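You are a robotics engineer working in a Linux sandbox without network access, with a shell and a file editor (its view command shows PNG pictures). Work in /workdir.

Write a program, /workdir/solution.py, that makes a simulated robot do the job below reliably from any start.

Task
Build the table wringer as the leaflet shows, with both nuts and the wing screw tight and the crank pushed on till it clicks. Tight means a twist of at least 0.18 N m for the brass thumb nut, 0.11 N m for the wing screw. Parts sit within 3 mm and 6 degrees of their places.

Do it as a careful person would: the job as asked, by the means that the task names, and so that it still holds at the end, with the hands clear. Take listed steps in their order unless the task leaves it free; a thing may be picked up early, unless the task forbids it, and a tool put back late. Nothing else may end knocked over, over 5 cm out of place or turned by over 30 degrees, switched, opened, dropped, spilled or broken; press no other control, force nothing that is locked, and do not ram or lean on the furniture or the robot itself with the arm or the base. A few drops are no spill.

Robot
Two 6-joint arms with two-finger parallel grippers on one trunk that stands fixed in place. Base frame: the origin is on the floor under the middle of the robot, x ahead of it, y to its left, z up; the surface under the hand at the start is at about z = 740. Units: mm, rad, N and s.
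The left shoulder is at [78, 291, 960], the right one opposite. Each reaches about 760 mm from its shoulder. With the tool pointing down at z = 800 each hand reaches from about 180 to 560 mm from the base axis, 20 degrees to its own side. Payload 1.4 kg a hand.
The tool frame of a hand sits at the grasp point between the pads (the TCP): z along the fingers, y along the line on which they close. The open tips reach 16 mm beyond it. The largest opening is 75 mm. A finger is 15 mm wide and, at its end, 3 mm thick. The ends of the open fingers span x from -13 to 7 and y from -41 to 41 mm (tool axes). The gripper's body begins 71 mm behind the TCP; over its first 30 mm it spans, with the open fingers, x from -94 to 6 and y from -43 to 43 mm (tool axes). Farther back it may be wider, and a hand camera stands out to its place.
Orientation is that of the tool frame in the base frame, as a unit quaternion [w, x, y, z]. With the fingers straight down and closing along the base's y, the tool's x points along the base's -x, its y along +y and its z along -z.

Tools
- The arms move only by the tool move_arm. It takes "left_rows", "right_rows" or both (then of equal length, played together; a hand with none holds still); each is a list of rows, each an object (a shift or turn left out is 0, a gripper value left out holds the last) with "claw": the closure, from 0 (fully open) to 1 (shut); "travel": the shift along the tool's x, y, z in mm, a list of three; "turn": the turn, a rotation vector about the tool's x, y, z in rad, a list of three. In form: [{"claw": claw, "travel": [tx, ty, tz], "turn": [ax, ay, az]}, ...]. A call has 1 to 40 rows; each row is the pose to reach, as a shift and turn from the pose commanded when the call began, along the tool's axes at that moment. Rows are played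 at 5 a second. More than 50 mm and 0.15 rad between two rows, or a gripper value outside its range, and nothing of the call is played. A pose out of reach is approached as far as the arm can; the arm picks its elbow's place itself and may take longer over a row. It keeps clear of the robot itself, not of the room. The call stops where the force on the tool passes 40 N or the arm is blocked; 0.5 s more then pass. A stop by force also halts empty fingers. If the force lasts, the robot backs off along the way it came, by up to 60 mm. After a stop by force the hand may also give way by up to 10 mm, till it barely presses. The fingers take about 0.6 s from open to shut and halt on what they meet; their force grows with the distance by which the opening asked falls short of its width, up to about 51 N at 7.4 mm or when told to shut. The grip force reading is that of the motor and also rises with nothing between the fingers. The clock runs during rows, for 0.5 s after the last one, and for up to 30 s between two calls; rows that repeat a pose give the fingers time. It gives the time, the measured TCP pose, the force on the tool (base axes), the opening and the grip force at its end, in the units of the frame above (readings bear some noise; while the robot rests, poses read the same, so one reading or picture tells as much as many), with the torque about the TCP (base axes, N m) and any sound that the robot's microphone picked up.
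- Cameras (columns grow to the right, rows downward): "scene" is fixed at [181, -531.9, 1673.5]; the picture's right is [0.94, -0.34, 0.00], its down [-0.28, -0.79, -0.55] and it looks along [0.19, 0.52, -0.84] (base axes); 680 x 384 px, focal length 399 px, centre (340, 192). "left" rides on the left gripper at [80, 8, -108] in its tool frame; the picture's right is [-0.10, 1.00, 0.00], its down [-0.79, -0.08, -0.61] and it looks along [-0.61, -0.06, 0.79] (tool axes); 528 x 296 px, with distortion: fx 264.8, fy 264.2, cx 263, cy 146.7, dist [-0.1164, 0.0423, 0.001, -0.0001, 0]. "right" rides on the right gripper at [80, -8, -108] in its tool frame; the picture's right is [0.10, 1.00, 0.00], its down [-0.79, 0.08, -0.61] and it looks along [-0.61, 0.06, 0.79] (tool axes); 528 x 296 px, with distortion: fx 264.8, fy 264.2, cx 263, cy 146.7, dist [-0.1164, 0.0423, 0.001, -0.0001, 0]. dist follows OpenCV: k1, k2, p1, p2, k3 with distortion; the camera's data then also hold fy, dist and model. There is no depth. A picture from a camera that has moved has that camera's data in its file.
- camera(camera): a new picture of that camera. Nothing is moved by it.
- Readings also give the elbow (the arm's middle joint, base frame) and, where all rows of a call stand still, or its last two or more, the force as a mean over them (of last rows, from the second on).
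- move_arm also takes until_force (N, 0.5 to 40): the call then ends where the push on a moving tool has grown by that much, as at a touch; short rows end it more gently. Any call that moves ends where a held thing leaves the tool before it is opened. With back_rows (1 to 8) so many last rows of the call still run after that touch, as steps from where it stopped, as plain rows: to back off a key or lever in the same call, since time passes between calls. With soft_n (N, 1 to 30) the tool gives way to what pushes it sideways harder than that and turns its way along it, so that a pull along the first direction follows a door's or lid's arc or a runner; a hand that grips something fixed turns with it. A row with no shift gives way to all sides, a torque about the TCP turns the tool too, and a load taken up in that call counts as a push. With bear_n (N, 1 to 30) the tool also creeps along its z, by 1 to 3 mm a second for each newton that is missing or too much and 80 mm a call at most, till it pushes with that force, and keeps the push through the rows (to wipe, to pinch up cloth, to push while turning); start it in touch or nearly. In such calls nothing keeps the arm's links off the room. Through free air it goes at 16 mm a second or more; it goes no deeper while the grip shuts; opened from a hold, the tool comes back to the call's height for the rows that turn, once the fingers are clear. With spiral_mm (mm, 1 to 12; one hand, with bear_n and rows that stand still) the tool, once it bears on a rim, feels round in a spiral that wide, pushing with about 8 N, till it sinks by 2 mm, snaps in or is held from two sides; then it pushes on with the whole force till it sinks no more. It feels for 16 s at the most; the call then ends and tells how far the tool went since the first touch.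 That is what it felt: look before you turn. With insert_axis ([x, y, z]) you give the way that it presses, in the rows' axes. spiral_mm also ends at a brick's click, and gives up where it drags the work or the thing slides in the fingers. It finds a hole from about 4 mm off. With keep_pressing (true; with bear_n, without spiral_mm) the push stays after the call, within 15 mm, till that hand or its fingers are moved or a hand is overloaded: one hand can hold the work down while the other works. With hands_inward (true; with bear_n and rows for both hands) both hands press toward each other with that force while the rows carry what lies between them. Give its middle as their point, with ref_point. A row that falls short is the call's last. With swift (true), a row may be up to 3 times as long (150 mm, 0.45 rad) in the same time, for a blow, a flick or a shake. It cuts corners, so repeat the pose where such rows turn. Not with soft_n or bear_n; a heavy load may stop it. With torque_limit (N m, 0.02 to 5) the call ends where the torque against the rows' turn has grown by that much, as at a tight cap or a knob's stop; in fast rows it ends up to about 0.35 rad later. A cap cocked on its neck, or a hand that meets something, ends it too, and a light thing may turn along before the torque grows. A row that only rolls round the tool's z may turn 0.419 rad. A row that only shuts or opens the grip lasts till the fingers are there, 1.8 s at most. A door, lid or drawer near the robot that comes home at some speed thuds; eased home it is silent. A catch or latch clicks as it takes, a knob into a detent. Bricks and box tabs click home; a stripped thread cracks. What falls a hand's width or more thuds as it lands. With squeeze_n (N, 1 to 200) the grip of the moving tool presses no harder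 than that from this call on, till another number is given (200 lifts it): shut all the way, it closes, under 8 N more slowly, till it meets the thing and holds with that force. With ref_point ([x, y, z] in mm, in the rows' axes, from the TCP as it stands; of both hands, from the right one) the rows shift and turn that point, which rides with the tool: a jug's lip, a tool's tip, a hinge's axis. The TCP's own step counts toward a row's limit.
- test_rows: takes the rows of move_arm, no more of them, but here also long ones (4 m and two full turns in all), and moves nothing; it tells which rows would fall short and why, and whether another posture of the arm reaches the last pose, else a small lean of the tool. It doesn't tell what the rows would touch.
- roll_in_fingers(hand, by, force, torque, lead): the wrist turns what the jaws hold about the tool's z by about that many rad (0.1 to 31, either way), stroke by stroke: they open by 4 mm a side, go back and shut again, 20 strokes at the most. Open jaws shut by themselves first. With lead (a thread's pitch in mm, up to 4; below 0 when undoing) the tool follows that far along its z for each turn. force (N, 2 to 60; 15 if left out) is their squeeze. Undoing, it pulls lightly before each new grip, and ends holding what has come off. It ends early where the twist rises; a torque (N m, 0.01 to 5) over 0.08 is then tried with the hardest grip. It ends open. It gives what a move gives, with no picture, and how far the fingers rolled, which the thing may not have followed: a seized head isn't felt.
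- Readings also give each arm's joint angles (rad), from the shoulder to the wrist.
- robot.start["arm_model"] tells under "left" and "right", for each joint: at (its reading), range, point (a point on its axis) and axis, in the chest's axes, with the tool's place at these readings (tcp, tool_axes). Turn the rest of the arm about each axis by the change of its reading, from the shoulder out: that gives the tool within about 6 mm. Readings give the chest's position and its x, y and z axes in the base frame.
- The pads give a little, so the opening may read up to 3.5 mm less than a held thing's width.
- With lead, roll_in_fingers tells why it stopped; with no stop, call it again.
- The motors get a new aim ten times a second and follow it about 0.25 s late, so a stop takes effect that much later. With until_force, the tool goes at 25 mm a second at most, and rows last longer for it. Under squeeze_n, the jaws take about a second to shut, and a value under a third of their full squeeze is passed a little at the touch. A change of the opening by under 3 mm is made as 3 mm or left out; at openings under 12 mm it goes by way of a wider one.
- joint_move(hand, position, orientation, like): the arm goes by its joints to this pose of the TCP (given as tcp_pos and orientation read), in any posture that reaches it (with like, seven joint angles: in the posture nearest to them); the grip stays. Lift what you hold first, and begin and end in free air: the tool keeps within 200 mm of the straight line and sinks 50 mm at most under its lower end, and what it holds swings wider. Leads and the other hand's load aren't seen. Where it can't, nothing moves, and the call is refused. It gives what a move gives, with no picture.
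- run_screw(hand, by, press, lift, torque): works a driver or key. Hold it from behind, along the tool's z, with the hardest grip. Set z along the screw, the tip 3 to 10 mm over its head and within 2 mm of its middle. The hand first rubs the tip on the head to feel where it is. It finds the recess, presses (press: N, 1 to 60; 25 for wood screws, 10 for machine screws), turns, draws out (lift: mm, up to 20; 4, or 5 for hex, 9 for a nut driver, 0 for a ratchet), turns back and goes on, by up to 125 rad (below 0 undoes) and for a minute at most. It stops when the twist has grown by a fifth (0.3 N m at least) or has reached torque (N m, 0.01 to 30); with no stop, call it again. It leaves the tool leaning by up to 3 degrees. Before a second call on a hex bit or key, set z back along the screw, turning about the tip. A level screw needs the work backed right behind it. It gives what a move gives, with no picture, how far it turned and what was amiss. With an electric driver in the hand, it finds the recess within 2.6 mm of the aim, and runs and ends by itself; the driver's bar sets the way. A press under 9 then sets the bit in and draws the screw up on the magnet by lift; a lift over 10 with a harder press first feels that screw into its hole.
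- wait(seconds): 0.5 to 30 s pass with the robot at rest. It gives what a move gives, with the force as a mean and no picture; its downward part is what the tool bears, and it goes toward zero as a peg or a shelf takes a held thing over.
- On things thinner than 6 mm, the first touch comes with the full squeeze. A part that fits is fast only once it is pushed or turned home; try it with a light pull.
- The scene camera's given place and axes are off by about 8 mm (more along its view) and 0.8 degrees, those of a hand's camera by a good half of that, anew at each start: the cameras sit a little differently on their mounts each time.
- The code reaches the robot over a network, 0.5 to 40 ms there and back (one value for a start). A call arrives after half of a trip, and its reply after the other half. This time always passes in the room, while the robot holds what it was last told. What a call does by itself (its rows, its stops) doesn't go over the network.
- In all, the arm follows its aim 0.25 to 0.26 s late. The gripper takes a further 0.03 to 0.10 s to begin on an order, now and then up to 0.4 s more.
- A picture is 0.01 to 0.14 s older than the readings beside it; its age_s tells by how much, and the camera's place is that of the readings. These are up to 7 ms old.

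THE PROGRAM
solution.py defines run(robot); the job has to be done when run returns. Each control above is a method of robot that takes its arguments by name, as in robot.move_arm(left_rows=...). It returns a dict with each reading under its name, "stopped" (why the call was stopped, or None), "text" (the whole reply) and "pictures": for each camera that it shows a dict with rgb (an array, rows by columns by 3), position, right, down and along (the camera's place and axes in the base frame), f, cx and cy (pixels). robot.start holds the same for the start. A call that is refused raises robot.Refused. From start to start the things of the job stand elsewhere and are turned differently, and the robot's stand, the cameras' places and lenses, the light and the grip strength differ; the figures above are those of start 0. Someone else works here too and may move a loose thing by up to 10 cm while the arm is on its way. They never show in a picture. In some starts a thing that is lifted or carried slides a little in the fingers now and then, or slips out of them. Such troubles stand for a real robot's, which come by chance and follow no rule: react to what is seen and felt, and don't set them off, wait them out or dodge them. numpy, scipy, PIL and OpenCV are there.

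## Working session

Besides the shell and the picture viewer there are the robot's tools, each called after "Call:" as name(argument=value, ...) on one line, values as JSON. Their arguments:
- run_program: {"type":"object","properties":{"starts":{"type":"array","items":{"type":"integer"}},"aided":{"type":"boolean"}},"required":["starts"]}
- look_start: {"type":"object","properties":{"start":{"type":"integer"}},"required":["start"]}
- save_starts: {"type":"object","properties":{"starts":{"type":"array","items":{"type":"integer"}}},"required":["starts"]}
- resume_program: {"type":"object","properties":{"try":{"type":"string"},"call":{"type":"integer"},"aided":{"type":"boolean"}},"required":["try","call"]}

Start 0 reads:
time: 0.0
left_tcp_pos: [297.7, 154.6, 991.8]
left_orientation: [0.004, 0.005, 1.0, 0.0]
left_force: [-0.4, 0.3, 0.0]
left_torque: [0.0, -0.03, 0.0]
left_width: 75.0
left_grasp_force: 0.1
left_joint angles: [0.48, 0.164, 0.0, 1.599, 1.37, 1.574, 0.468]
left_elbow: [115.9, 271.1, 1220.0]
right_tcp_pos: [315.5, -114.4, 991.9]
right_orientation: [0.004, -0.004, 1.0, 0.0]
right_force: [-2.0, -0.9, -0.1]
right_torque: [-0.02, 0.0, 0.03]
right_width: 75.0
right_grasp_force: 0.1
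right_joint angles: [0.557, 0.305, 0.0, 1.422, 1.405, 1.574, 0.548]
right_elbow: [144.1, -246.9, 1211.9]
chest position: [-0.1, -0.2, 960.0]
chest axes: [[1.0, -0.0002, 0.0], [0.0002, 1.0, 0.0], [0.0, 0.0, 1.0]]
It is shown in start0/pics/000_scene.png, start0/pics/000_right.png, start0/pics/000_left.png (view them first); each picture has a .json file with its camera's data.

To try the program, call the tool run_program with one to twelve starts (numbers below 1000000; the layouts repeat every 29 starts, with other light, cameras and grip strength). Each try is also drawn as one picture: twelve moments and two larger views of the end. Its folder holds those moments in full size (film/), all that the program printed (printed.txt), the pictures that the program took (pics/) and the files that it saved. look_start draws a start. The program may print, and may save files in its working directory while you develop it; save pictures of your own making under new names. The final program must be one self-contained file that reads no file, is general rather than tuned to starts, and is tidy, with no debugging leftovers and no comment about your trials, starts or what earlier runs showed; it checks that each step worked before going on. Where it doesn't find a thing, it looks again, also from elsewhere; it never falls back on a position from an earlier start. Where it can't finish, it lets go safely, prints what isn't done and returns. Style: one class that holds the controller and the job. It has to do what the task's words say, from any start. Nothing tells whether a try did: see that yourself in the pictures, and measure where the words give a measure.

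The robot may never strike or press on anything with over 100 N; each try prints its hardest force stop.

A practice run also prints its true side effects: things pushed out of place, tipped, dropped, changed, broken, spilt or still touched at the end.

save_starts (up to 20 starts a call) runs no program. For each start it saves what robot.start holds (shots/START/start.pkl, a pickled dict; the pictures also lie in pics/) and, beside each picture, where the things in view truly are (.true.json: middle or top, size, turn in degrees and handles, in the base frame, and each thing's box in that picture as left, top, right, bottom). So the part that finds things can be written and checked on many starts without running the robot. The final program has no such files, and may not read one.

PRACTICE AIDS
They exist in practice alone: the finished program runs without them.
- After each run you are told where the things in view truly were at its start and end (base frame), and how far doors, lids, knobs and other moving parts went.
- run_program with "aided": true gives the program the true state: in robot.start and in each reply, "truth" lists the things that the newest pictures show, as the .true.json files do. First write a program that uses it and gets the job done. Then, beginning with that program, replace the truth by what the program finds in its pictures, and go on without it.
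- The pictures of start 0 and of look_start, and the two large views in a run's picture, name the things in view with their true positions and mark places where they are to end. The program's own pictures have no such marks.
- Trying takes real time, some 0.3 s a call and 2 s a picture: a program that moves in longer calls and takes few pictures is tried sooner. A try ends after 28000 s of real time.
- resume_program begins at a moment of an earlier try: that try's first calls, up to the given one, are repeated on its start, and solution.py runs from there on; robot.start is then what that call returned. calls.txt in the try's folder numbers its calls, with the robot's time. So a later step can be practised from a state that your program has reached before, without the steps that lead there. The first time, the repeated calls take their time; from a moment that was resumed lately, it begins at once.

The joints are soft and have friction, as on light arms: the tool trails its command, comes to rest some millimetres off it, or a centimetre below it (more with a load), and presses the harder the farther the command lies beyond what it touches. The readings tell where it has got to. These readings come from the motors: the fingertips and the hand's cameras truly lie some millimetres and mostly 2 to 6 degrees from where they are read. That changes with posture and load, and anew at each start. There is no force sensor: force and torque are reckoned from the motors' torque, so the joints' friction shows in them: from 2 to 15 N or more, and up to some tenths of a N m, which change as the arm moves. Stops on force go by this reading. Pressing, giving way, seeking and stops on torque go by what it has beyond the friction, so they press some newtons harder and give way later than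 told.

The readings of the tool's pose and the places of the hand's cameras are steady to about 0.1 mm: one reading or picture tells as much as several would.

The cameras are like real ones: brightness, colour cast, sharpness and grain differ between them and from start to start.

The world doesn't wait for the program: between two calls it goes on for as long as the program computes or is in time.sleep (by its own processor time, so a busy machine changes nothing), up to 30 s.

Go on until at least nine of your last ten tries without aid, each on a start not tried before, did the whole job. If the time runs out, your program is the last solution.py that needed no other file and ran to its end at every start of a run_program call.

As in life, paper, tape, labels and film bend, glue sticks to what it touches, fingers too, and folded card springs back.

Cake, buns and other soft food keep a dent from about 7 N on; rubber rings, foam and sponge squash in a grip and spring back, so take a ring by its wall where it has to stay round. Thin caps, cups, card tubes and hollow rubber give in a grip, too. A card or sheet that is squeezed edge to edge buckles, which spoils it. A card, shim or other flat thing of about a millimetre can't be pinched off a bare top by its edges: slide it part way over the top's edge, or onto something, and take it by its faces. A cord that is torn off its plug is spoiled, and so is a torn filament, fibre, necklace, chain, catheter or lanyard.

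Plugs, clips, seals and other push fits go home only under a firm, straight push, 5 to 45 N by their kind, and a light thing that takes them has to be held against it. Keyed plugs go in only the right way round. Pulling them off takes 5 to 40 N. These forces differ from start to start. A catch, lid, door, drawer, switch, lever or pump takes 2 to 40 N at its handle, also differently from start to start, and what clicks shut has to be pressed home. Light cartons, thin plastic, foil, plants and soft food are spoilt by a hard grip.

```bash
cd /workdir; ls -laR . | head -50; for f in start0/pics/*.json; do echo $f; cat $f; echo; done; nproc; free -g
```

```text
.:
total 16
drwxr-xr-x  4 agent agent 4096 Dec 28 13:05 .
drwxr-xr-x 22 root  root  4096 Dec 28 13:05 ..
drwxr-xr-x  2 agent agent 4096 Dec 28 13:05 pics
drwxr-xr-x  3 agent agent 4096 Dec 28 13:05 start0

./pics:
total 8
drwxr-xr-x 2 agent agent 4096 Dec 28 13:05 .
drwxr-xr-x 4 agent agent 4096 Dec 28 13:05 ..

./start0:
total 12
drwxr-xr-x 3 agent agent 4096 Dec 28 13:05 .
drwxr-xr-x 4 agent agent 4096 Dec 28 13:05 ..
drwxr-xr-x 2 agent agent 4096 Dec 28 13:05 pics

./start0/pics:
total 884
drwxr-xr-x 2 agent agent   4096 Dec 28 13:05 .
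drwxr-xr-x 3 agent agent   4096 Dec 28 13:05 ..
-rw-r--r-- 1 agent agent    271 Jan  1  1970 000_left.json
-rw-r--r-- 1 agent agent 244249 Jan  1  1970 000_left.png
-rw-r--r-- 1 agent agent    274 Jan  1  1970 000_right.json
-rw-r--r-- 1 agent agent 208715 Jan  1  1970 000_right.png
-rw-r--r-- 1 agent agent    196 Jan  1  1970 000_scene.json
-rw-r--r-- 1 agent agent 426597 Jan  1  1970 000_scene.png
start0/pics/000_left.json
{"position": [217.6, 163.3, 1099.4], "right": [0.1096, 0.994, 0.0011], "down": [0.782, -0.087, 0.6172], "along": [0.6135, -0.0668, -0.7869], "f": 264.8, "cx": 263.0, "cy": 146.7, "fy": 264.2, "dist": [-0.1164, 0.0423, 0.001, -0.0001, 0], "model": "radial", "age_s": 0.03}
start0/pics/000_right.json
{"position": [235.2, -123.2, 1098.2], "right": [-0.1058, 0.9944, 0.0004], "down": [0.7827, 0.083, 0.6169], "along": [0.6134, 0.0656, -0.7871], "f": 264.8, "cx": 263.0, "cy": 146.7, "fy": 264.2, "dist": [-0.1164, 0.0423, 0.001, -0.0001, 0], "model": "radial", "age_s": 0.031}
start0/pics/000_scene.json
{"position": [181.0, -531.9, 1673.5], "right": [0.9406, -0.3396, 0.0], "down": [-0.2839, -0.7863, -0.5487], "along": [0.1864, 0.5161, -0.836], "f": 399.1, "cx": 340.0, "cy": 192.0, "age_s": 0.043}
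2
               total        used        free      shared  buff/cache   available
Mem:               3           0           3           0           0           3
Swap:              0           0           0
```

View /workdir/start0/pics/000_scene.png

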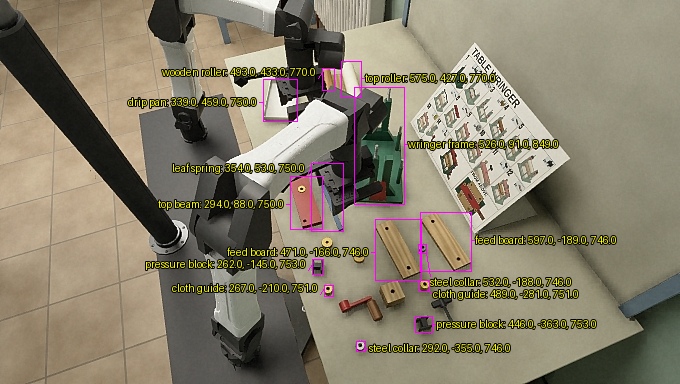

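View /workdir/start0/pics/000_right.png

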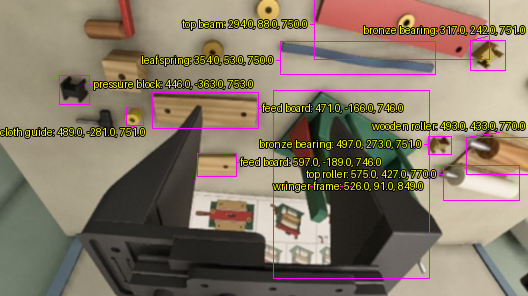

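View /workdir/start0/pics/000_left.png

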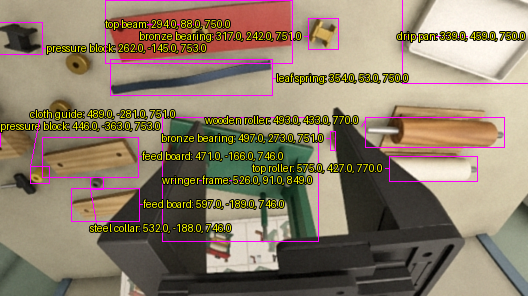

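Call:
save_starts(starts=[0,1,2,3,4,5,6,7,8,9,10,11,12,13,14,15,16,17,18,19])

```text
shots/0: start.pkl, pics/000_scene.true.json, pics/000_right.true.json, pics/000_left.true.json
shots/1: start.pkl, pics/000_scene.true.json, pics/000_right.true.json, pics/000_left.true.json
shots/2: start.pkl, pics/000_scene.true.json, pics/000_right.true.json, pics/000_left.true.json
shots/3: start.pkl, pics/000_scene.true.json, pics/000_right.true.json, pics/000_left.true.json
shots/4: start.pkl, pics/000_scene.true.json, pics/000_right.true.json, pics/000_left.true.json
shots/5: start.pkl, pics/000_scene.true.json, pics/000_right.true.json, pics/000_left.true.json
shots/6: start.pkl, pics/000_scene.true.json, pics/000_right.true.json, pics/000_left.true.json
shots/7: start.pkl, pics/000_scene.true.json, pics/000_right.true.json, pics/000_left.true.json
shots/8: start.pkl, pics/000_scene.true.json, pics/000_right.true.json, pics/000_left.true.json
shots/9: start.pkl, pics/000_scene.true.json, pics/000_right.true.json, pics/000_left.true.json
shots/10: start.pkl, pics/000_scene.true.json, pics/000_right.true.json, pics/000_left.true.json
shots/11: start.pkl, pics/000_scene.true.json, pics/000_right.true.json, pics/000_left.true.json
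shots/12: start.pkl, pics/000_scene.true.json, pics/000_right.true.json, pics/000_left.true.json
shots/13: start.pkl, pics/000_scene.true.json, pics/000_right.true.json, pics/000_left.true.json
shots/14: start.pkl, pics/000_scene.true.json, pics/000_right.true.json, pics/000_left.true.json
shots/15: start.pkl, pics/000_scene.true.json, pics/000_right.true.json, pics/000_left.true.json
shots/16: start.pkl, pics/000_scene.true.json, pics/000_right.true.json, pics/000_left.true.json
shots/17: start.pkl, pics/000_scene.true.json, pics/000_right.true.json, pics/000_left.true.json
shots/18: start.pkl, pics/000_scene.true.json, pics/000_right.true.json, pics/000_left.true.json
shots/19: start.pkl, pics/000_scene.true.json, pics/000_right.true.json, pics/000_left.true.json
```

Call:
save_starts(starts=[20,21,22,23,24,25,26,27,28])

```text
shots/20: start.pkl, pics/000_scene.true.json, pics/000_right.true.json, pics/000_left.true.json
shots/21: start.pkl, pics/000_scene.true.json, pics/000_right.true.json, pics/000_left.true.json
shots/22: start.pkl, pics/000_scene.true.json, pics/000_right.true.json, pics/000_left.true.json
shots/23: start.pkl, pics/000_scene.true.json, pics/000_right.true.json, pics/000_left.true.json
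shots/24: start.pkl, pics/000_scene.true.json, pics/000_right.true.json, pics/000_left.true.json
shots/25: start.pkl, pics/000_scene.true.json, pics/000_right.true.json, pics/000_left.true.json
shots/26: start.pkl, pics/000_scene.true.json, pics/000_right.true.json, pics/000_left.true.json
shots/27: start.pkl, pics/000_scene.true.json, pics/000_right.true.json, pics/000_left.true.json
shots/28: start.pkl, pics/000_scene.true.json, pics/000_right.true.json, pics/000_left.true.json
```

```bash
cd /workdir; ls -R shots/0; cat shots/0/pics/000_scene.true.json; echo; python3 -c "
import pickle
s=pickle.load(open('shots/0/start.pkl','rb'))
for k,v in s.items():
    if k=='pictures':
        for c,p in v.items(): print(c,{a:(b.shape if a=='rgb' else b) for a,b in p.items()})
    else: print(k,repr(v))
"; python3 --version; python3 -c "import cv2,scipy,numpy;print(cv2.__version__,scipy.__version__,numpy.__version__)"; pip list 2>/dev/null
```

```text
shots/0:
pics
start.pkl

shots/0/pics:
000_left.json
000_left.png
000_left.true.json
000_right.json
000_right.png
000_right.true.json
000_scene.json
000_scene.png
000_scene.true.json
{"time_s": 0.0, "things": [{"name": "wringer frame", "centre": [526.0, 91.0, 849.0], "size": [242.0, 140.0, 218.0], "yaw": 67.0, "tilt": 0, "foot_top_z": [740.0, 958.0], "box": [354, 87, 404, 204]}, {"name": "drip pan", "centre": [339.0, 459.0, 750.0], "size": [178.0, 100.0, 20.0], "yaw": -113.0, "tilt": 0, "foot_top_z": [740.0, 760.0], "box": [263, 79, 297, 121]}, {"name": "bronze bearing", "centre": [317.0, 242.0, 751.0], "size": [25.0, 28.0, 22.0], "yaw": -118.0, "tilt": 0, "foot_top_z": [740.0, 762.0]}, {"name": "pressure block", "centre": [446.0, -363.0, 753.0], "size": [25.0, 28.0, 26.0], "yaw": 83.0, "tilt": 0, "foot_top_z": [740.0, 766.0], "box":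 [415, 316, 432, 332]}, {"name": "bronze bearing", "centre": [497.0, 273.0, 751.0], "size": [25.0, 28.0, 22.0], "yaw": -80.0, "tilt": 0, "foot_top_z": [740.0, 762.0]}, {"name": "pressure block", "centre": [262.0, -145.0, 753.0], "size": [25.0, 28.0, 26.0], "yaw": -23.0, "tilt": 0, "foot_top_z": [740.0, 766.0], "box": [312, 259, 323, 274]}, {"name": "wooden roller", "centre": [493.0, 433.0, 770.0], "size": [44.0, 44.0, 253.0], "yaw": -11.0, "tilt": 90, "foot_top_z": [747.0, 793.0], "box": [322, 68, 334, 90]}, {"name": "top roller", "centre": [575.0, 427.0, 770.0], "size": [44.0, 44.0, 232.0], "yaw": 169.0, "tilt": 90, "foot_top_z": [747.0, 793.0], "box": [341, 61, 361, 97]}, {"name": "leaf spring", "centre": [354.0, 53.0, 750.0], "size": [236.0, 12.0, 21.0], "yaw": -90.0, "tilt": 0, "foot_top_z": [740.0, 761.0], "box": [311, 163, 343, 231]}, {"name": "top beam", "centre": [294.0, 88.0, 750.0], "size": [228.0, 54.0, 20.0], "yaw": -93.0, "tilt": 0, "foot_top_z": [740.0, 760.0], "box": [290, 176, 322, 229]}, {"name": "steel collar", "centre": [292.0, -355.0, 746.0], "size": [20.0, 19.0, 12.0], "yaw": 101.0, "tilt": 0, "foot_top_z": [740.0, 752.0], "box": [356, 341, 365, 351]}, {"name": "feed board", "centre": [471.0, -166.0, 746.0], "size": [160.0, 50.0, 12.0], "yaw": -87.0, "tilt": 0, "foot_top_z": [740.0, 752.0], "box": [375, 219, 421, 280]}, {"name": "cloth guide", "centre": [267.0, -210.0, 751.0], "size": [21.0, 20.0, 22.0], "yaw": 142.0, "tilt": 0, "foot_top_z": [740.0, 762.0], "box": [324, 285, 333, 296]}, {"name": "steel collar", "centre": [532.0, -188.0, 746.0], "size": [20.0, 19.0, 12.0], "yaw": -20.0, "tilt": 0, "foot_top_z": [740.0, 752.0], "box": [418, 244, 426, 253]}, {"name": "feed board", "centre": [597.0, -189.0, 746.0], "size": [160.0, 50.0, 12.0], "yaw": -85.0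, "tilt": 0, "foot_top_z": [740.0, 752.0], "box": [420, 212, 471, 271]}, {"name": "cloth guide", "centre": [489.0, -281.0, 751.0], "size": [21.0, 20.0, 22.0], "yaw": 111.0, "tilt": 0, "foot_top_z": [740.0, 762.0], "box": [419, 280, 429, 291]}]}
stopped None
text 'time: 0.0\nleft_tcp_pos: [297.7, 154.6, 991.8]\nleft_orientation: [0.004, 0.005, 1.0, 0.0]\nleft_force: [-0.4, 0.3, 0.0]\nleft_torque: [0.0, -0.03, 0.0]\nleft_width: 75.0\nleft_grasp_force: 0.1\nleft_joint angles: [0.48, 0.164, 0.0, 1.599, 1.37, 1.574, 0.468]\nleft_elbow: [115.9, 271.1, 1220.0]\nright_tcp_pos: [315.5, -114.4, 991.9]\nright_orientation: [0.004, -0.004, 1.0, 0.0]\nright_force: [-2.0, -0.9, -0.1]\nright_torque: [-0.02, 0.0, 0.03]\nright_width: 75.0\nright_grasp_force: 0.1\nright_joint angles: [0.557, 0.305, 0.0, 1.422, 1.405, 1.574, 0.548]\nright_elbow: [144.1, -246.9, 1211.9]\nchest position: [-0.1, -0.2, 960.0]\nchest axes: [[1.0, -0.0002, 0.0], [0.0002, 1.0, 0.0], [0.0, 0.0, 1.0]]'
time 0.0
left_tcp_pos [297.7, 154.6, 991.8]
left_orientation [0.004, 0.005, 1.0, 0.0]
left_force [-0.4, 0.3, 0.0]
left_torque [0.0, -0.03, 0.0]
left_width 75.0
left_grasp_force 0.1
left_joint angles [0.48, 0.164, 0.0, 1.599, 1.37, 1.574, 0.468]
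left_elbow [115.9, 271.1, 1220.0]
right_tcp_pos [315.5, -114.4, 991.9]
right_orientation [0.004, -0.004, 1.0, 0.0]
right_force [-2.0, -0.9, -0.1]
right_torque [-0.02, 0.0, 0.03]
right_width 75.0
right_grasp_force 0.1
right_joint angles [0.557, 0.305, 0.0, 1.422, 1.405, 1.574, 0.548]
right_elbow [144.1, -246.9, 1211.9]
chest position [-0.1, -0.2, 960.0]
chest axes [[1.0, -0.0002, 0.0], [0.0002, 1.0, 0.0], [0.0, 0.0, 1.0]]
scene {'position': array([ 181. , -531.9, 1673.5]), 'right': array([ 0.9406, -0.3396,  0.    ]), 'down': array([-0.2839, -0.7863, -0.5487]), 'along': array([ 0.1864,  0.5161, -0.836 ]), 'f': 399.1, 'cx': 340.0, 'cy': 192.0, 'age_s': 0.043, 'rgb': (384, 680, 3)}
right {'position': array([ 235.2, -123.2, 1098.2]), 'right': array([-1.058e-01,  9.944e-01,  4.000e-04]), 'down': array([0.7827, 0.083 , 0.6169]), 'along': array([ 0.6134,  0.0656, -0.7871]), 'f': 264.8, 'cx': 263.0, 'cy': 146.7, 'fy': 264.2, 'dist': array([-1.164e-01,  4.230e-02,  1.000e-03, -1.000e-04,  0.000e+00]), 'model': 'radial', 'age_s': 0.031, 'rgb': (296, 528, 3)}
left {'position': array([ 217.6,  163.3, 1099.4]), 'right': array([0.1096, 0.994 , 0.0011]), 'down': array([ 0.782 , -0.087 ,  0.6172]), 'along': array([ 0.6135, -0.0668, -0.7869]), 'f': 264.8, 'cx': 263.0, 'cy': 146.7, 'fy': 264.2, 'dist': array([-1.164e-01,  4.230e-02,  1.000e-03, -1.000e-04,  0.000e+00]), 'model': 'radial', 'age_s': 0.03, 'rgb': (296, 528, 3)}
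arm_model {'left': {'at': [0.47909, 0.16458, 0.0, 1.5989, 1.37026, 1.57446, 0.4681], 'range': [[-2.58309, 3.01942], [-1.53589, 2.05949], [0.0, 0.0], [0.03491, 3.05433], [-1.53589, 1.53589], [0.03491, 3.10669], [-2.05949, 2.05949]], 'point': [[60.0, 300.0, -40.9], [77.7, 290.8, 0.0], [77.7, 290.8, 0.0], [116.1, 270.8, 260.4], [339.7, 154.7, 272.4], [375.3, 136.2, 198.7], [340.5, 154.4, 163.1]], 'axis': [[0.0, 0.0, -1.0], [0.461, 0.8874, 0.0], [0.0, 0.0, 0.0], [0.461, 0.8874, 0.0], [0.461, 0.8874, 0.0], [0.8874, -0.461, 0.0078], [-0.0086, 0.0004, 1.0]], 'slides': [False, False, False, False, False, False, False], 'tcp': [297.7, 154.8, 31.7], 'tool_axes': [[-0.9999, 0.0111, -0.0086], [0.0111, 0.9999, -0.0003], [0.0086, -0.0004, -1.0]]}, 'right': {'at': [0.55763, 0.30561, 0.0, 1.42297, 1.40586, 1.57464, 0.54803], 'range': [[-2.58309, 3.01942], [-1.53589, 2.05949], [0.0, 0.0], [0.03491, 3.05433], [-1.53589, 1.53589], [0.03491, 3.10669], [-2.05949, 2.05949]], 'point': [[60.0, -300.0, -40.9], [77.0, -289.4, 0.0], [77.0, -289.4, 0.0], [144.4, -247.4, 251.8], [357.7, -114.3, 272.5], [391.7, -93.2, 198.8], [358.4, -114.1, 163.2]], 'axis': [[0.0, 0.0, 1.0], [-0.5291, 0.8485, 0.0], [0.0, 0.0, 0.0], [-0.5291, 0.8485, 0.0], [-0.5291, 0.8485, 0.0], [-0.8485, -0.5291, -0.0071], [0.0081, 0.0006, -1.0]], 'slides': [False, False, False, False, False, False, False], 'tcp': [315.5, -114.4, 31.9], 'tool_axes': [[-0.9999, -0.0095, -0.0081], [-0.0095, 1.0, 0.0005], [0.0081, 0.0006, -1.0]]}}
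Python 3.13.15
4.12.0 1.16.1 2.3.5
```

Call:
look_start(start=1)

```text
time: 0.0
left_tcp_pos: [272.6, 16.5, 991.5]
left_orientation: [0.001, 0.004, 1.0, -0.004]
left_force: [-0.8, 1.0, 0.0]
left_torque: [0.04, 0.0, 0.0]
left_width: 75.0
left_grasp_force: 0.0
left_joint angles: [0.834, 0.433, 0.0, 1.25, 1.452, 1.567, 0.826]
left_elbow: [148.1, 202.9, 1199.9]
right_tcp_pos: [306.1, -323.7, 1031.7]
right_orientation: [0.004, -0.005, 1.0, 0.003]
right_force: [-0.8, 0.8, -0.6]
right_torque: [0.06, 0.0, -0.01]
right_width: 75.0
right_grasp_force: 0.1
right_joint angles: [-0.084, 0.084, 0.0, 1.532, 1.518, 1.562, -0.094]
right_elbow: [101.9, -304.2, 1222.9]
chest position: [0.2, 0.0, 960.1]
chest axes: [[1.0, -0.0002, 0.0], [0.0002, 1.0, 0.0], [0.0, 0.0, 1.0]]
pictures: runs/003_start1/pics/000_scene.png, runs/003_start1/pics/000_right.png, runs/003_start1/pics/000_left.png
```

```bash
cd /workdir; cat > tools_up.py <<'E'
import sys,cv2
def up(src,dst,s=3,box=None):
    im=cv2.imread(src)
    if box: im=im[box[1]:box[3],box[0]:box[2]]
    cv2.imwrite(dst,cv2.resize(im,None,fx=s,fy=s,interpolation=cv2.INTER_CUBIC))
if __name__=='__main__':
    a=sys.argv
    up(a[1],a[2],float(a[3]),[int(x) for x in a[4:8]] if len(a)>4 else None)
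E
mkdir -p tmp; python3 tools_up.py shots/0/pics/000_scene.png tmp/a.png 4 220 20 600 380;  python3 tools_up.py shots/1/pics/000_scene.png tmp/b.png 4 220 20 600 380; python3 tools_up.py shots/0/pics/000_right.png tmp/c.png 3;python3 tools_up.py shots/0/pics/000_left.png tmp/d.png 3; cat shots/0/pics/000_right.true.json; echo;  cat shots/0/pics/000_left.true.json
```

```text
{"time_s": 0.0, "things": [{"name": "wringer frame", "centre": [526.0, 91.0, 849.0], "size": [242.0, 140.0, 218.0], "yaw": 67.0, "tilt": 0, "foot_top_z": [740.0, 958.0], "box": [273, 90, 429, 278]}, {"name": "drip pan", "centre": [339.0, 459.0, 750.0], "size": [178.0, 100.0, 20.0], "yaw": -113.0, "tilt": 0, "foot_top_z": [740.0, 760.0]}, {"name": "bronze bearing", "centre": [317.0, 242.0, 751.0], "size": [25.0, 28.0, 22.0], "yaw": -118.0, "tilt": 0, "foot_top_z": [740.0, 762.0], "box": [470, 40, 505, 70]}, {"name": "pressure block", "centre": [446.0, -363.0, 753.0], "size": [25.0, 28.0, 26.0], "yaw": 83.0, "tilt": 0, "foot_top_z": [740.0, 766.0], "box": [59, 75, 89, 104]}, {"name": "bronze bearing", "centre": [497.0, 273.0, 751.0], "size": [25.0, 28.0, 22.0], "yaw": -80.0, "tilt": 0, "foot_top_z": [740.0, 762.0], "box": [428, 136, 451, 154]}, {"name": "pressure block", "centre": [262.0, -145.0, 753.0], "size": [25.0, 28.0, 26.0], "yaw": -23.0, "tilt": 0, "foot_top_z": [740.0, 766.0]}, {"name": "wooden roller", "centre": [493.0, 433.0, 770.0], "size": [44.0, 44.0, 253.0], "yaw": -11.0, "tilt": 90, "foot_top_z": [747.0, 793.0], "box": [466, 137, 532, 174]}, {"name": "top roller", "centre": [575.0, 427.0, 770.0], "size": [44.0, 44.0, 232.0], "yaw": 169.0, "tilt": 90, "foot_top_z": [747.0, 793.0], "box": [443, 165, 519, 200]}, {"name": "leaf spring", "centre": [354.0, 53.0, 750.0], "size": [236.0, 12.0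, 21.0], "yaw": -90.0, "tilt": 0, "foot_top_z": [740.0, 761.0], "box": [280, 41, 435, 74]}, {"name": "top beam", "centre": [294.0, 88.0, 750.0], "size": [228.0, 54.0, 20.0], "yaw": -93.0, "tilt": 0, "foot_top_z": [740.0, 760.0], "box": [314, -10, 489, 59]}, {"name": "steel collar", "centre": [292.0, -355.0, 746.0], "size": [20.0, 19.0, 12.0], "yaw": 101.0, "tilt": 0, "foot_top_z": [740.0, 752.0]}, {"name": "feed board", "centre": [471.0, -166.0, 746.0], "size": [160.0, 50.0, 12.0], "yaw": -87.0, "tilt": 0, "foot_top_z": [740.0, 752.0], "box": [152, 92, 258, 128]}, {"name": "cloth guide", "centre": [267.0, -210.0, 751.0], "size": [21.0, 20.0, 22.0], "yaw": 142.0, "tilt": 0, "foot_top_z": [740.0, 762.0]}, {"name": "steel collar", "centre": [532.0, -188.0, 746.0], "size": [20.0, 19.0, 12.0], "yaw": -20.0, "tilt": 0, "foot_top_z": [740.0, 752.0]}, {"name": "feed board", "centre": [597.0, -189.0, 746.0], "size": [160.0, 50.0, 12.0], "yaw": -85.0, "tilt": 0, "foot_top_z": [740.0, 752.0], "box": [197, 153, 236, 176]}, {"name": "cloth guide", "centre": [489.0, -281.0, 751.0], "size": [21.0, 20.0, 22.0], "yaw": 111.0, "tilt": 0, "foot_top_z": [740.0, 762.0], "box": [126, 107, 143, 125]}]}
{"time_s": 0.0, "things": [{"name": "wringer frame", "centre": [526.0, 91.0, 849.0], "size": [242.0, 140.0, 218.0], "yaw": 67.0, "tilt": 0, "foot_top_z": [740.0, 958.0], "box": [162, 117, 318, 241]}, {"name": "drip pan", "centre": [339.0, 459.0, 750.0], "size": [178.0, 100.0, 20.0], "yaw": -113.0, "tilt": 0, "foot_top_z": [740.0, 760.0], "box": [402, -6, 532, 83]}, {"name": "bronze bearing", "centre": [317.0, 242.0, 751.0], "size": [25.0, 28.0, 22.0], "yaw": -118.0, "tilt": 0, "foot_top_z": [740.0, 762.0], "box": [308, 18, 338, 49]}, {"name": "pressure block", "centre": [446.0, -363.0, 753.0], "size":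 [25.0, 28.0, 26.0], "yaw": 83.0, "tilt": 0, "foot_top_z": [740.0, 766.0], "box": [-6, 161, -1, 168]}, {"name": "bronze bearing", "centre": [497.0, 273.0, 751.0], "size": [25.0, 28.0, 22.0], "yaw": -80.0, "tilt": 0, "foot_top_z": [740.0, 762.0], "box": [330, 131, 335, 150]}, {"name": "pressure block", "centre": [262.0, -145.0, 753.0], "size": [25.0, 28.0, 26.0], "yaw": -23.0, "tilt": 0, "foot_top_z": [740.0, 766.0], "box": [-2, 22, 42, 54]}, {"name": "wooden roller", "centre": [493.0, 433.0, 770.0], "size": [44.0, 44.0, 253.0], "yaw": -11.0, "tilt": 90, "foot_top_z": [747.0, 793.0], "box": [365, 117, 504, 147]}, {"name": "top roller", "centre": [575.0, 427.0, 770.0], "size": [44.0, 44.0, 232.0], "yaw": 169.0, "tilt": 90, "foot_top_z": [747.0, 793.0], "box": [389, 156, 477, 181]}, {"name": "leaf spring", "centre": [354.0, 53.0, 750.0], "size": [236.0, 12.0, 21.0], "yaw": -90.0, "tilt": 0, "foot_top_z": [740.0, 761.0], "box": [110, 59, 272, 95]}, {"name": "top beam", "centre": [294.0, 88.0, 750.0], "size": [228.0, 54.0, 20.0], "yaw": -93.0, "tilt": 0, "foot_top_z": [740.0, 760.0], "box": [105, 0, 292, 63]}, {"name": "steel collar", "centre": [292.0, -355.0, 746.0], "size": [20.0, 19.0, 12.0], "yaw": 101.0, "tilt": 0, "foot_top_z": [740.0, 752.0]}, {"name": "feed board", "centre": [471.0, -166.0, 746.0], "size": [160.0, 50.0, 12.0], "yaw": -87.0, "tilt": 0, "foot_top_z": [740.0, 752.0], "box": [42, 137, 138, 177]}, {"name": "cloth guide", "centre": [267.0, -210.0, 751.0], "size": [21.0, 20.0, 22.0], "yaw": 142.0, "tilt": 0, "foot_top_z": [740.0, 762.0]}, {"name": "steel collar", "centre": [532.0, -188.0, 746.0], "size": [20.0, 19.0, 12.0], "yaw": -20.0, "tilt": 0, "foot_top_z": [740.0, 752.0], "box": [90, 177, 103, 189]}, {"name": "feed board", "centre": [597.0, -189.0, 746.0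], "size": [160.0, 50.0, 12.0], "yaw": -85.0, "tilt": 0, "foot_top_z": [740.0, 752.0], "box": [71, 188, 139, 221]}, {"name": "cloth guide", "centre": [489.0, -281.0, 751.0], "size": [21.0, 20.0, 22.0], "yaw": 111.0, "tilt": 0, "foot_top_z": [740.0, 762.0], "box": [30, 166, 49, 183]}]}
```

View /workdir/tmp/a.png

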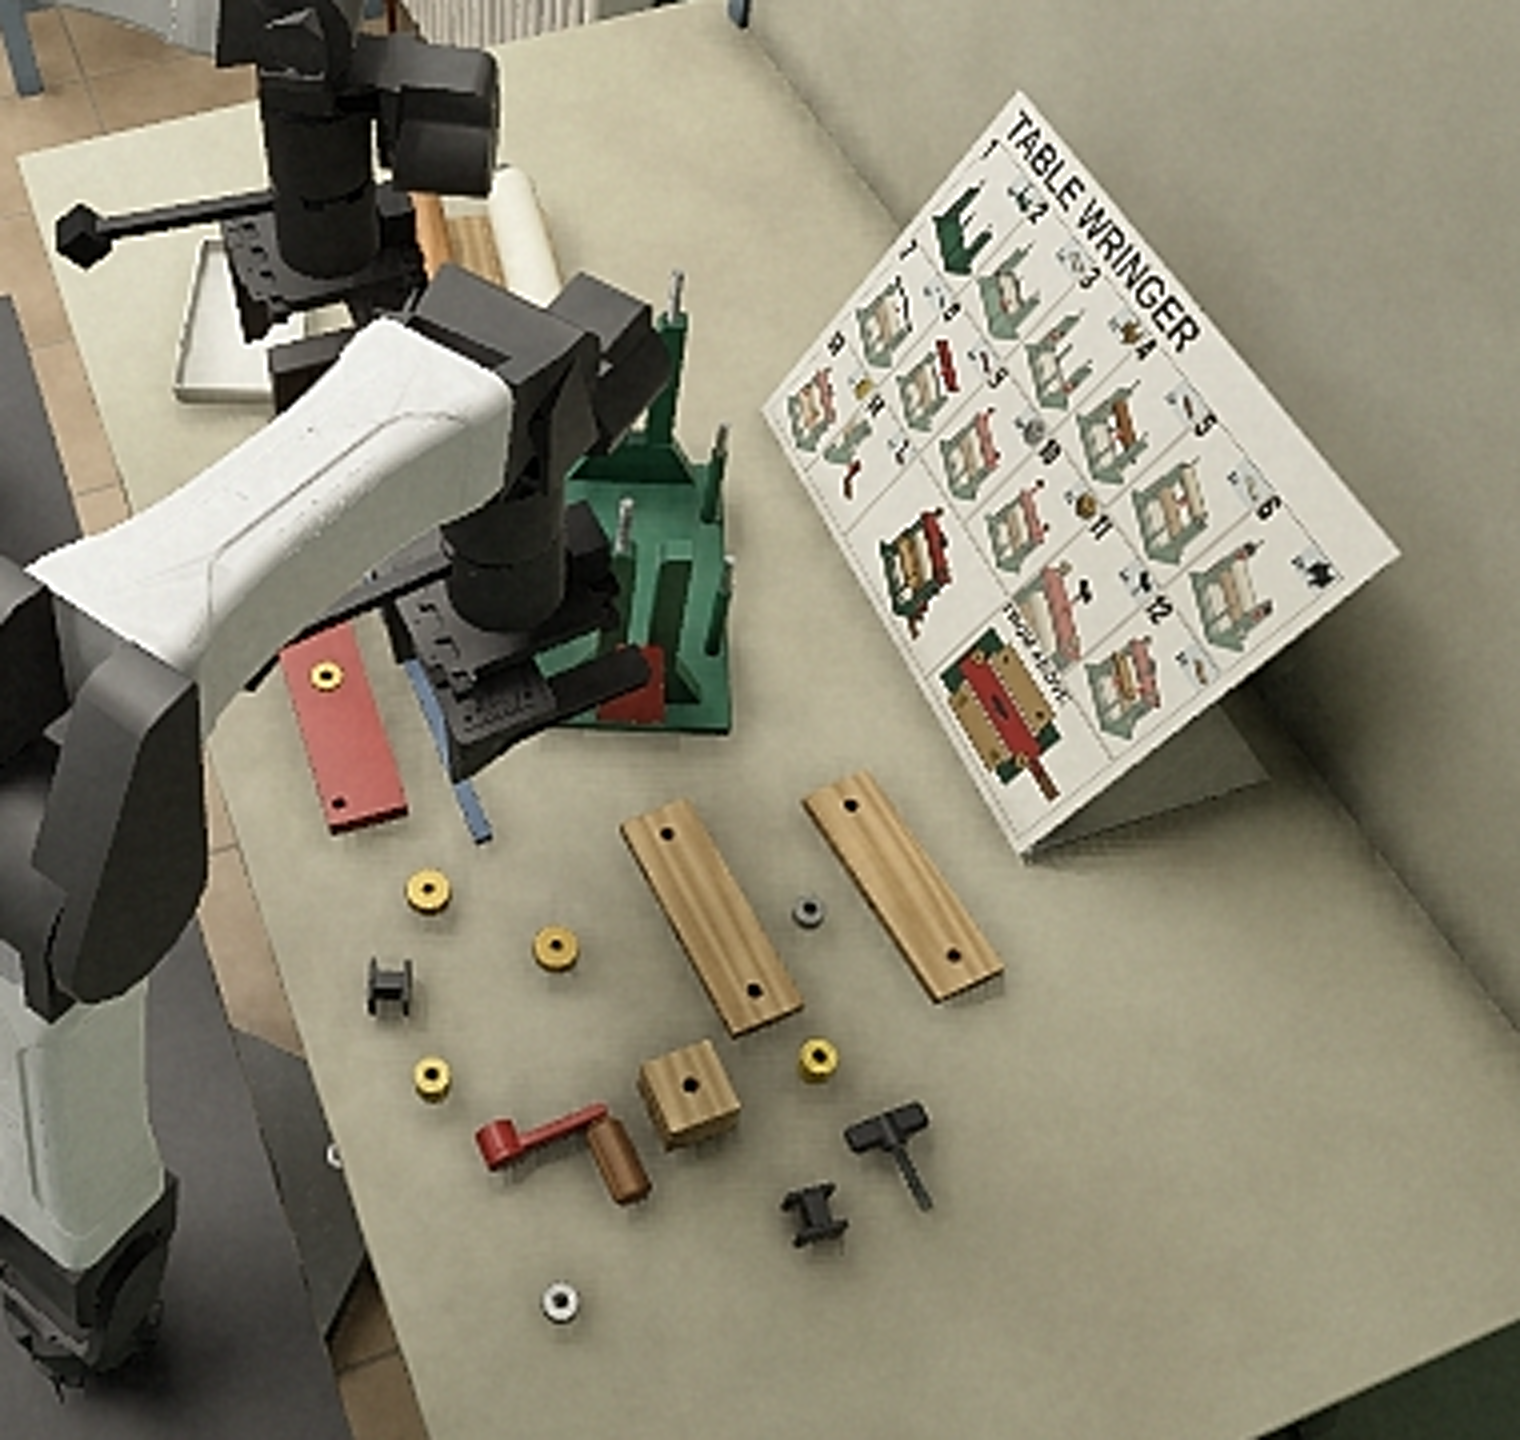

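View /workdir/tmp/b.png

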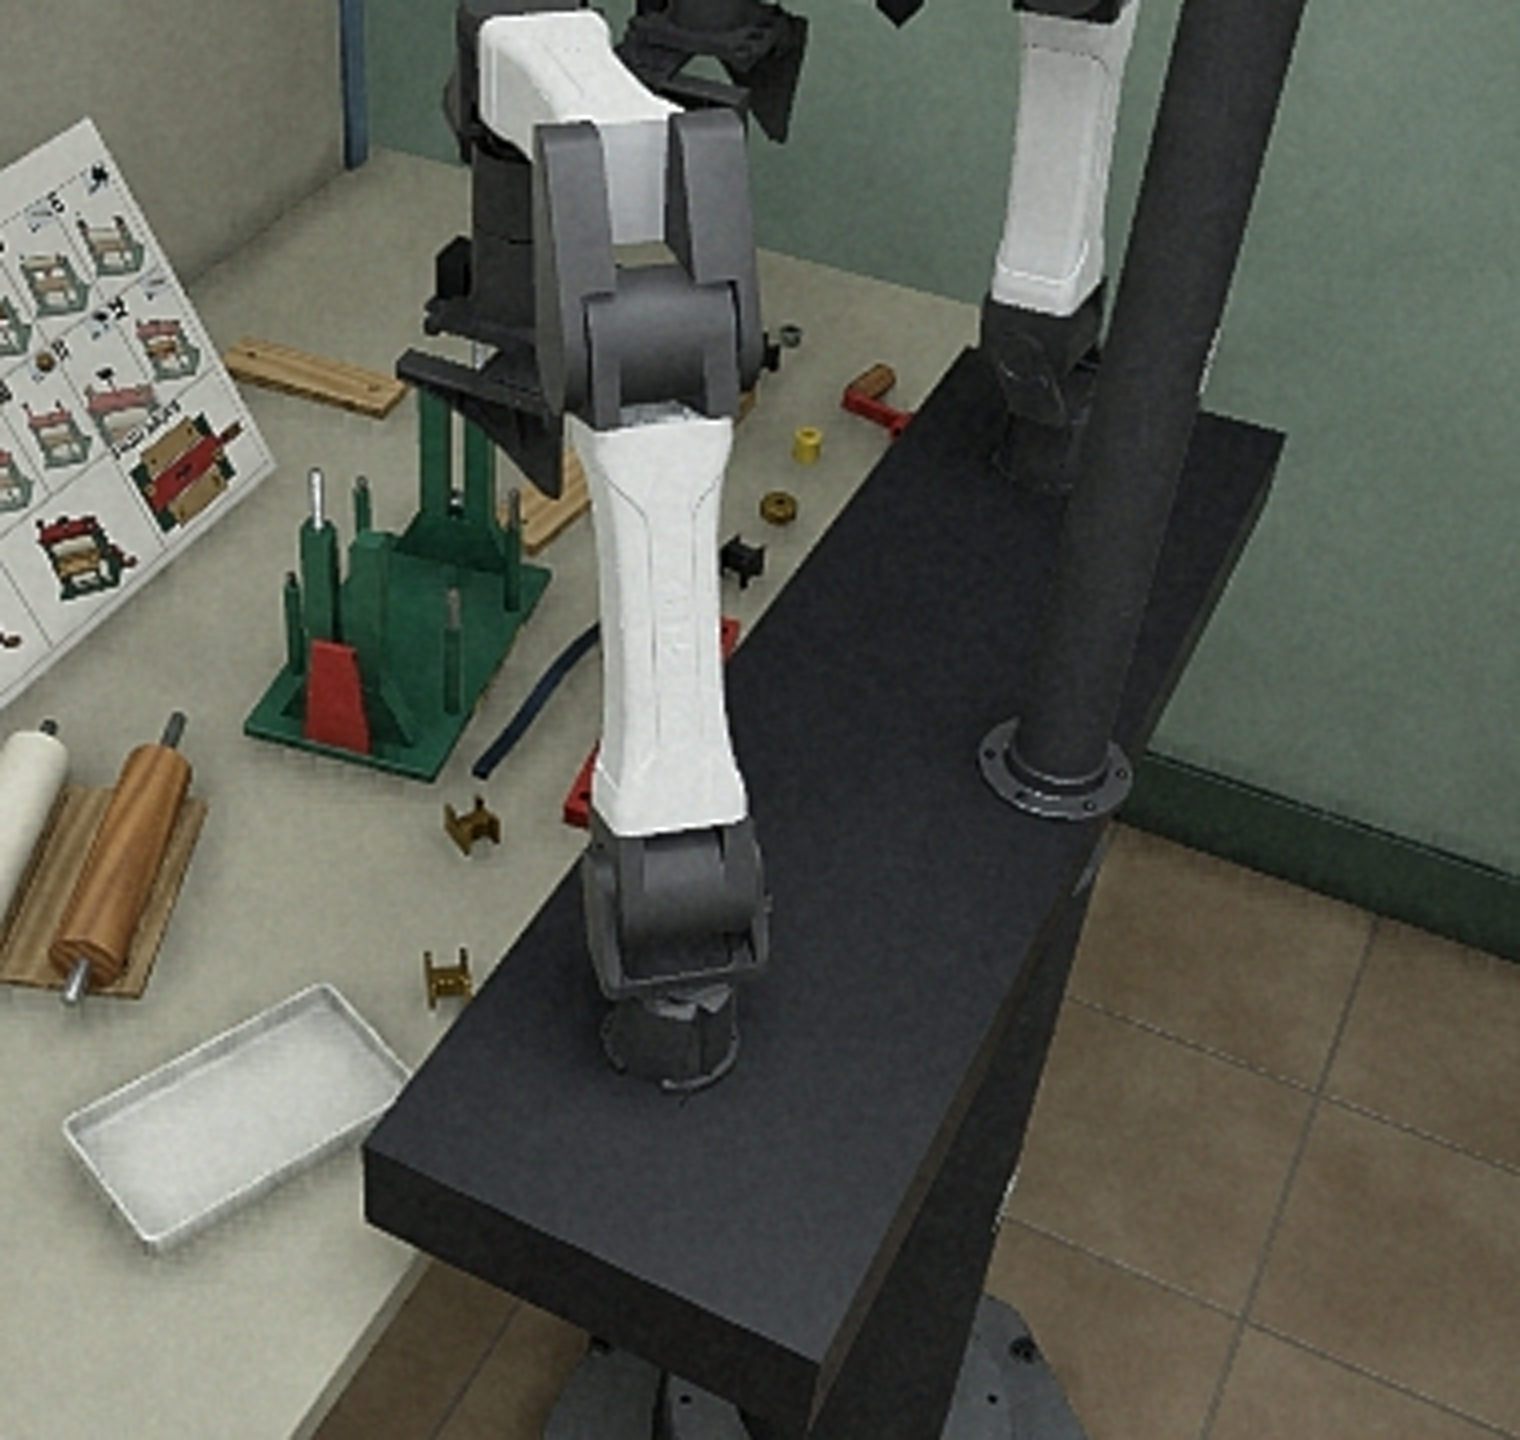

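View /workdir/tmp/c.png

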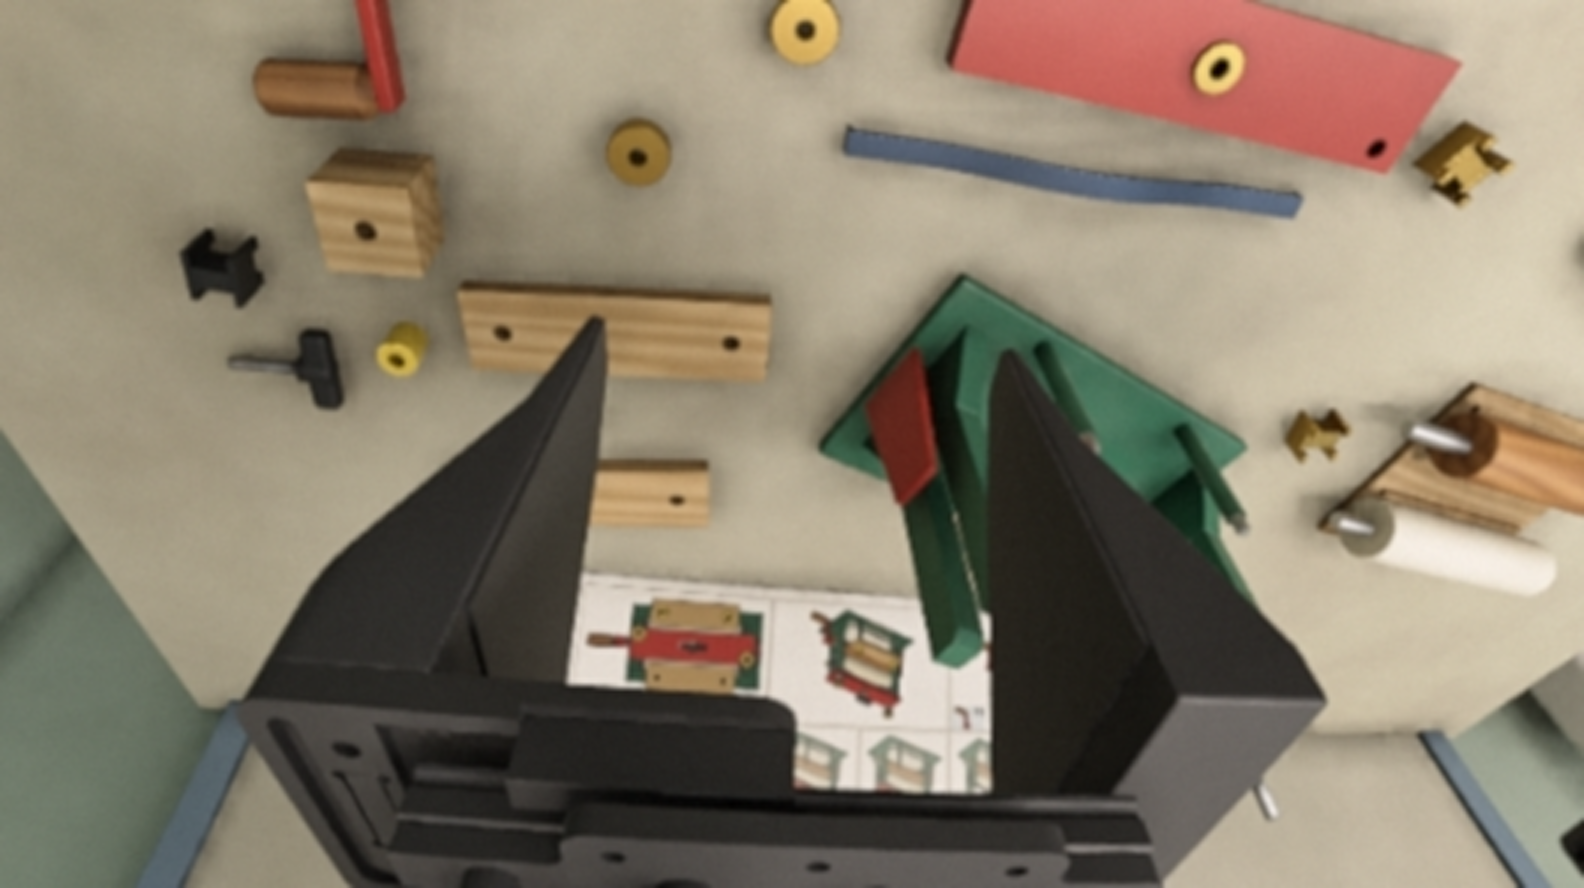

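View /workdir/tmp/d.png

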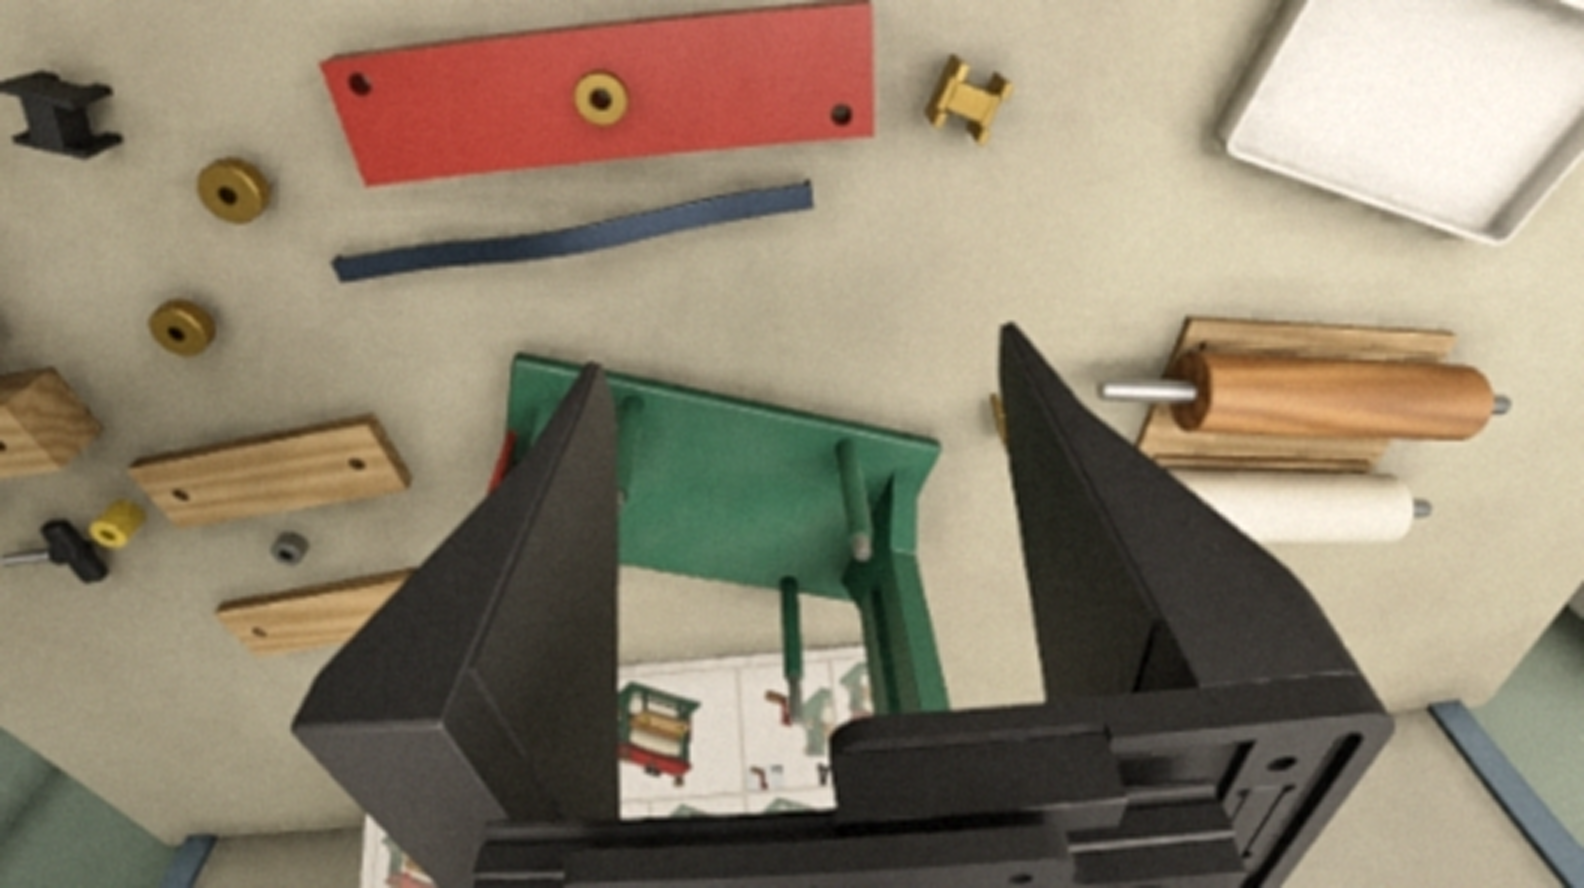

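```bash
cd /workdir; cat > lay.py <<'E'
import json,pickle,numpy as np,cv2,collections
D=collections.defaultdict(list)
for s in range(29):
    T={}
    for c in ['scene','left','right']:
        for t in json.load(open(f'shots/{s}/pics/000_{c}.true.json'))['things']:
            T[(t['name'],tuple(t['centre']))]=t
    st=pickle.load(open(f'shots/{s}/start.pkl','rb'))
    f=[t for t in T.values() if t['name']=='wringer frame'][0]
    print(s,len(T),f['centre'],f['yaw'],f['size'],f['foot_top_z'],st['scene']['position'],st['left_tcp_pos'],st['right_tcp_pos'],st['chest position'])
    for t in T.values(): D[t['name']].append(t['centre']+[t['yaw'],t['tilt']]+t['size'])
np.set_printoptions(suppress=True,linewidth=200)
for k,v in D.items():
    v=np.array(v); print(k,len(v),v.min(0),v.max(0))
ims=[cv2.imread(f'shots/{s}/pics/000_scene.png') for s in range(2,14)]
print([i.shape for i in ims])
cv2.imwrite('tmp/a.png',np.vstack([np.hstack(ims[i:i+3]) for i in range(0,12,3)]))
E
python3 lay.py
```

```text
Traceback (most recent call last):
  File "/workdir/lay.py", line 10, in <module>
    print(s,len(T),f['centre'],f['yaw'],f['size'],f['foot_top_z'],st['scene']['position'],st['left_tcp_pos'],st['right_tcp_pos'],st['chest position'])
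                                                                  ~~^^^^^^^^^
KeyError: 'scene'
```

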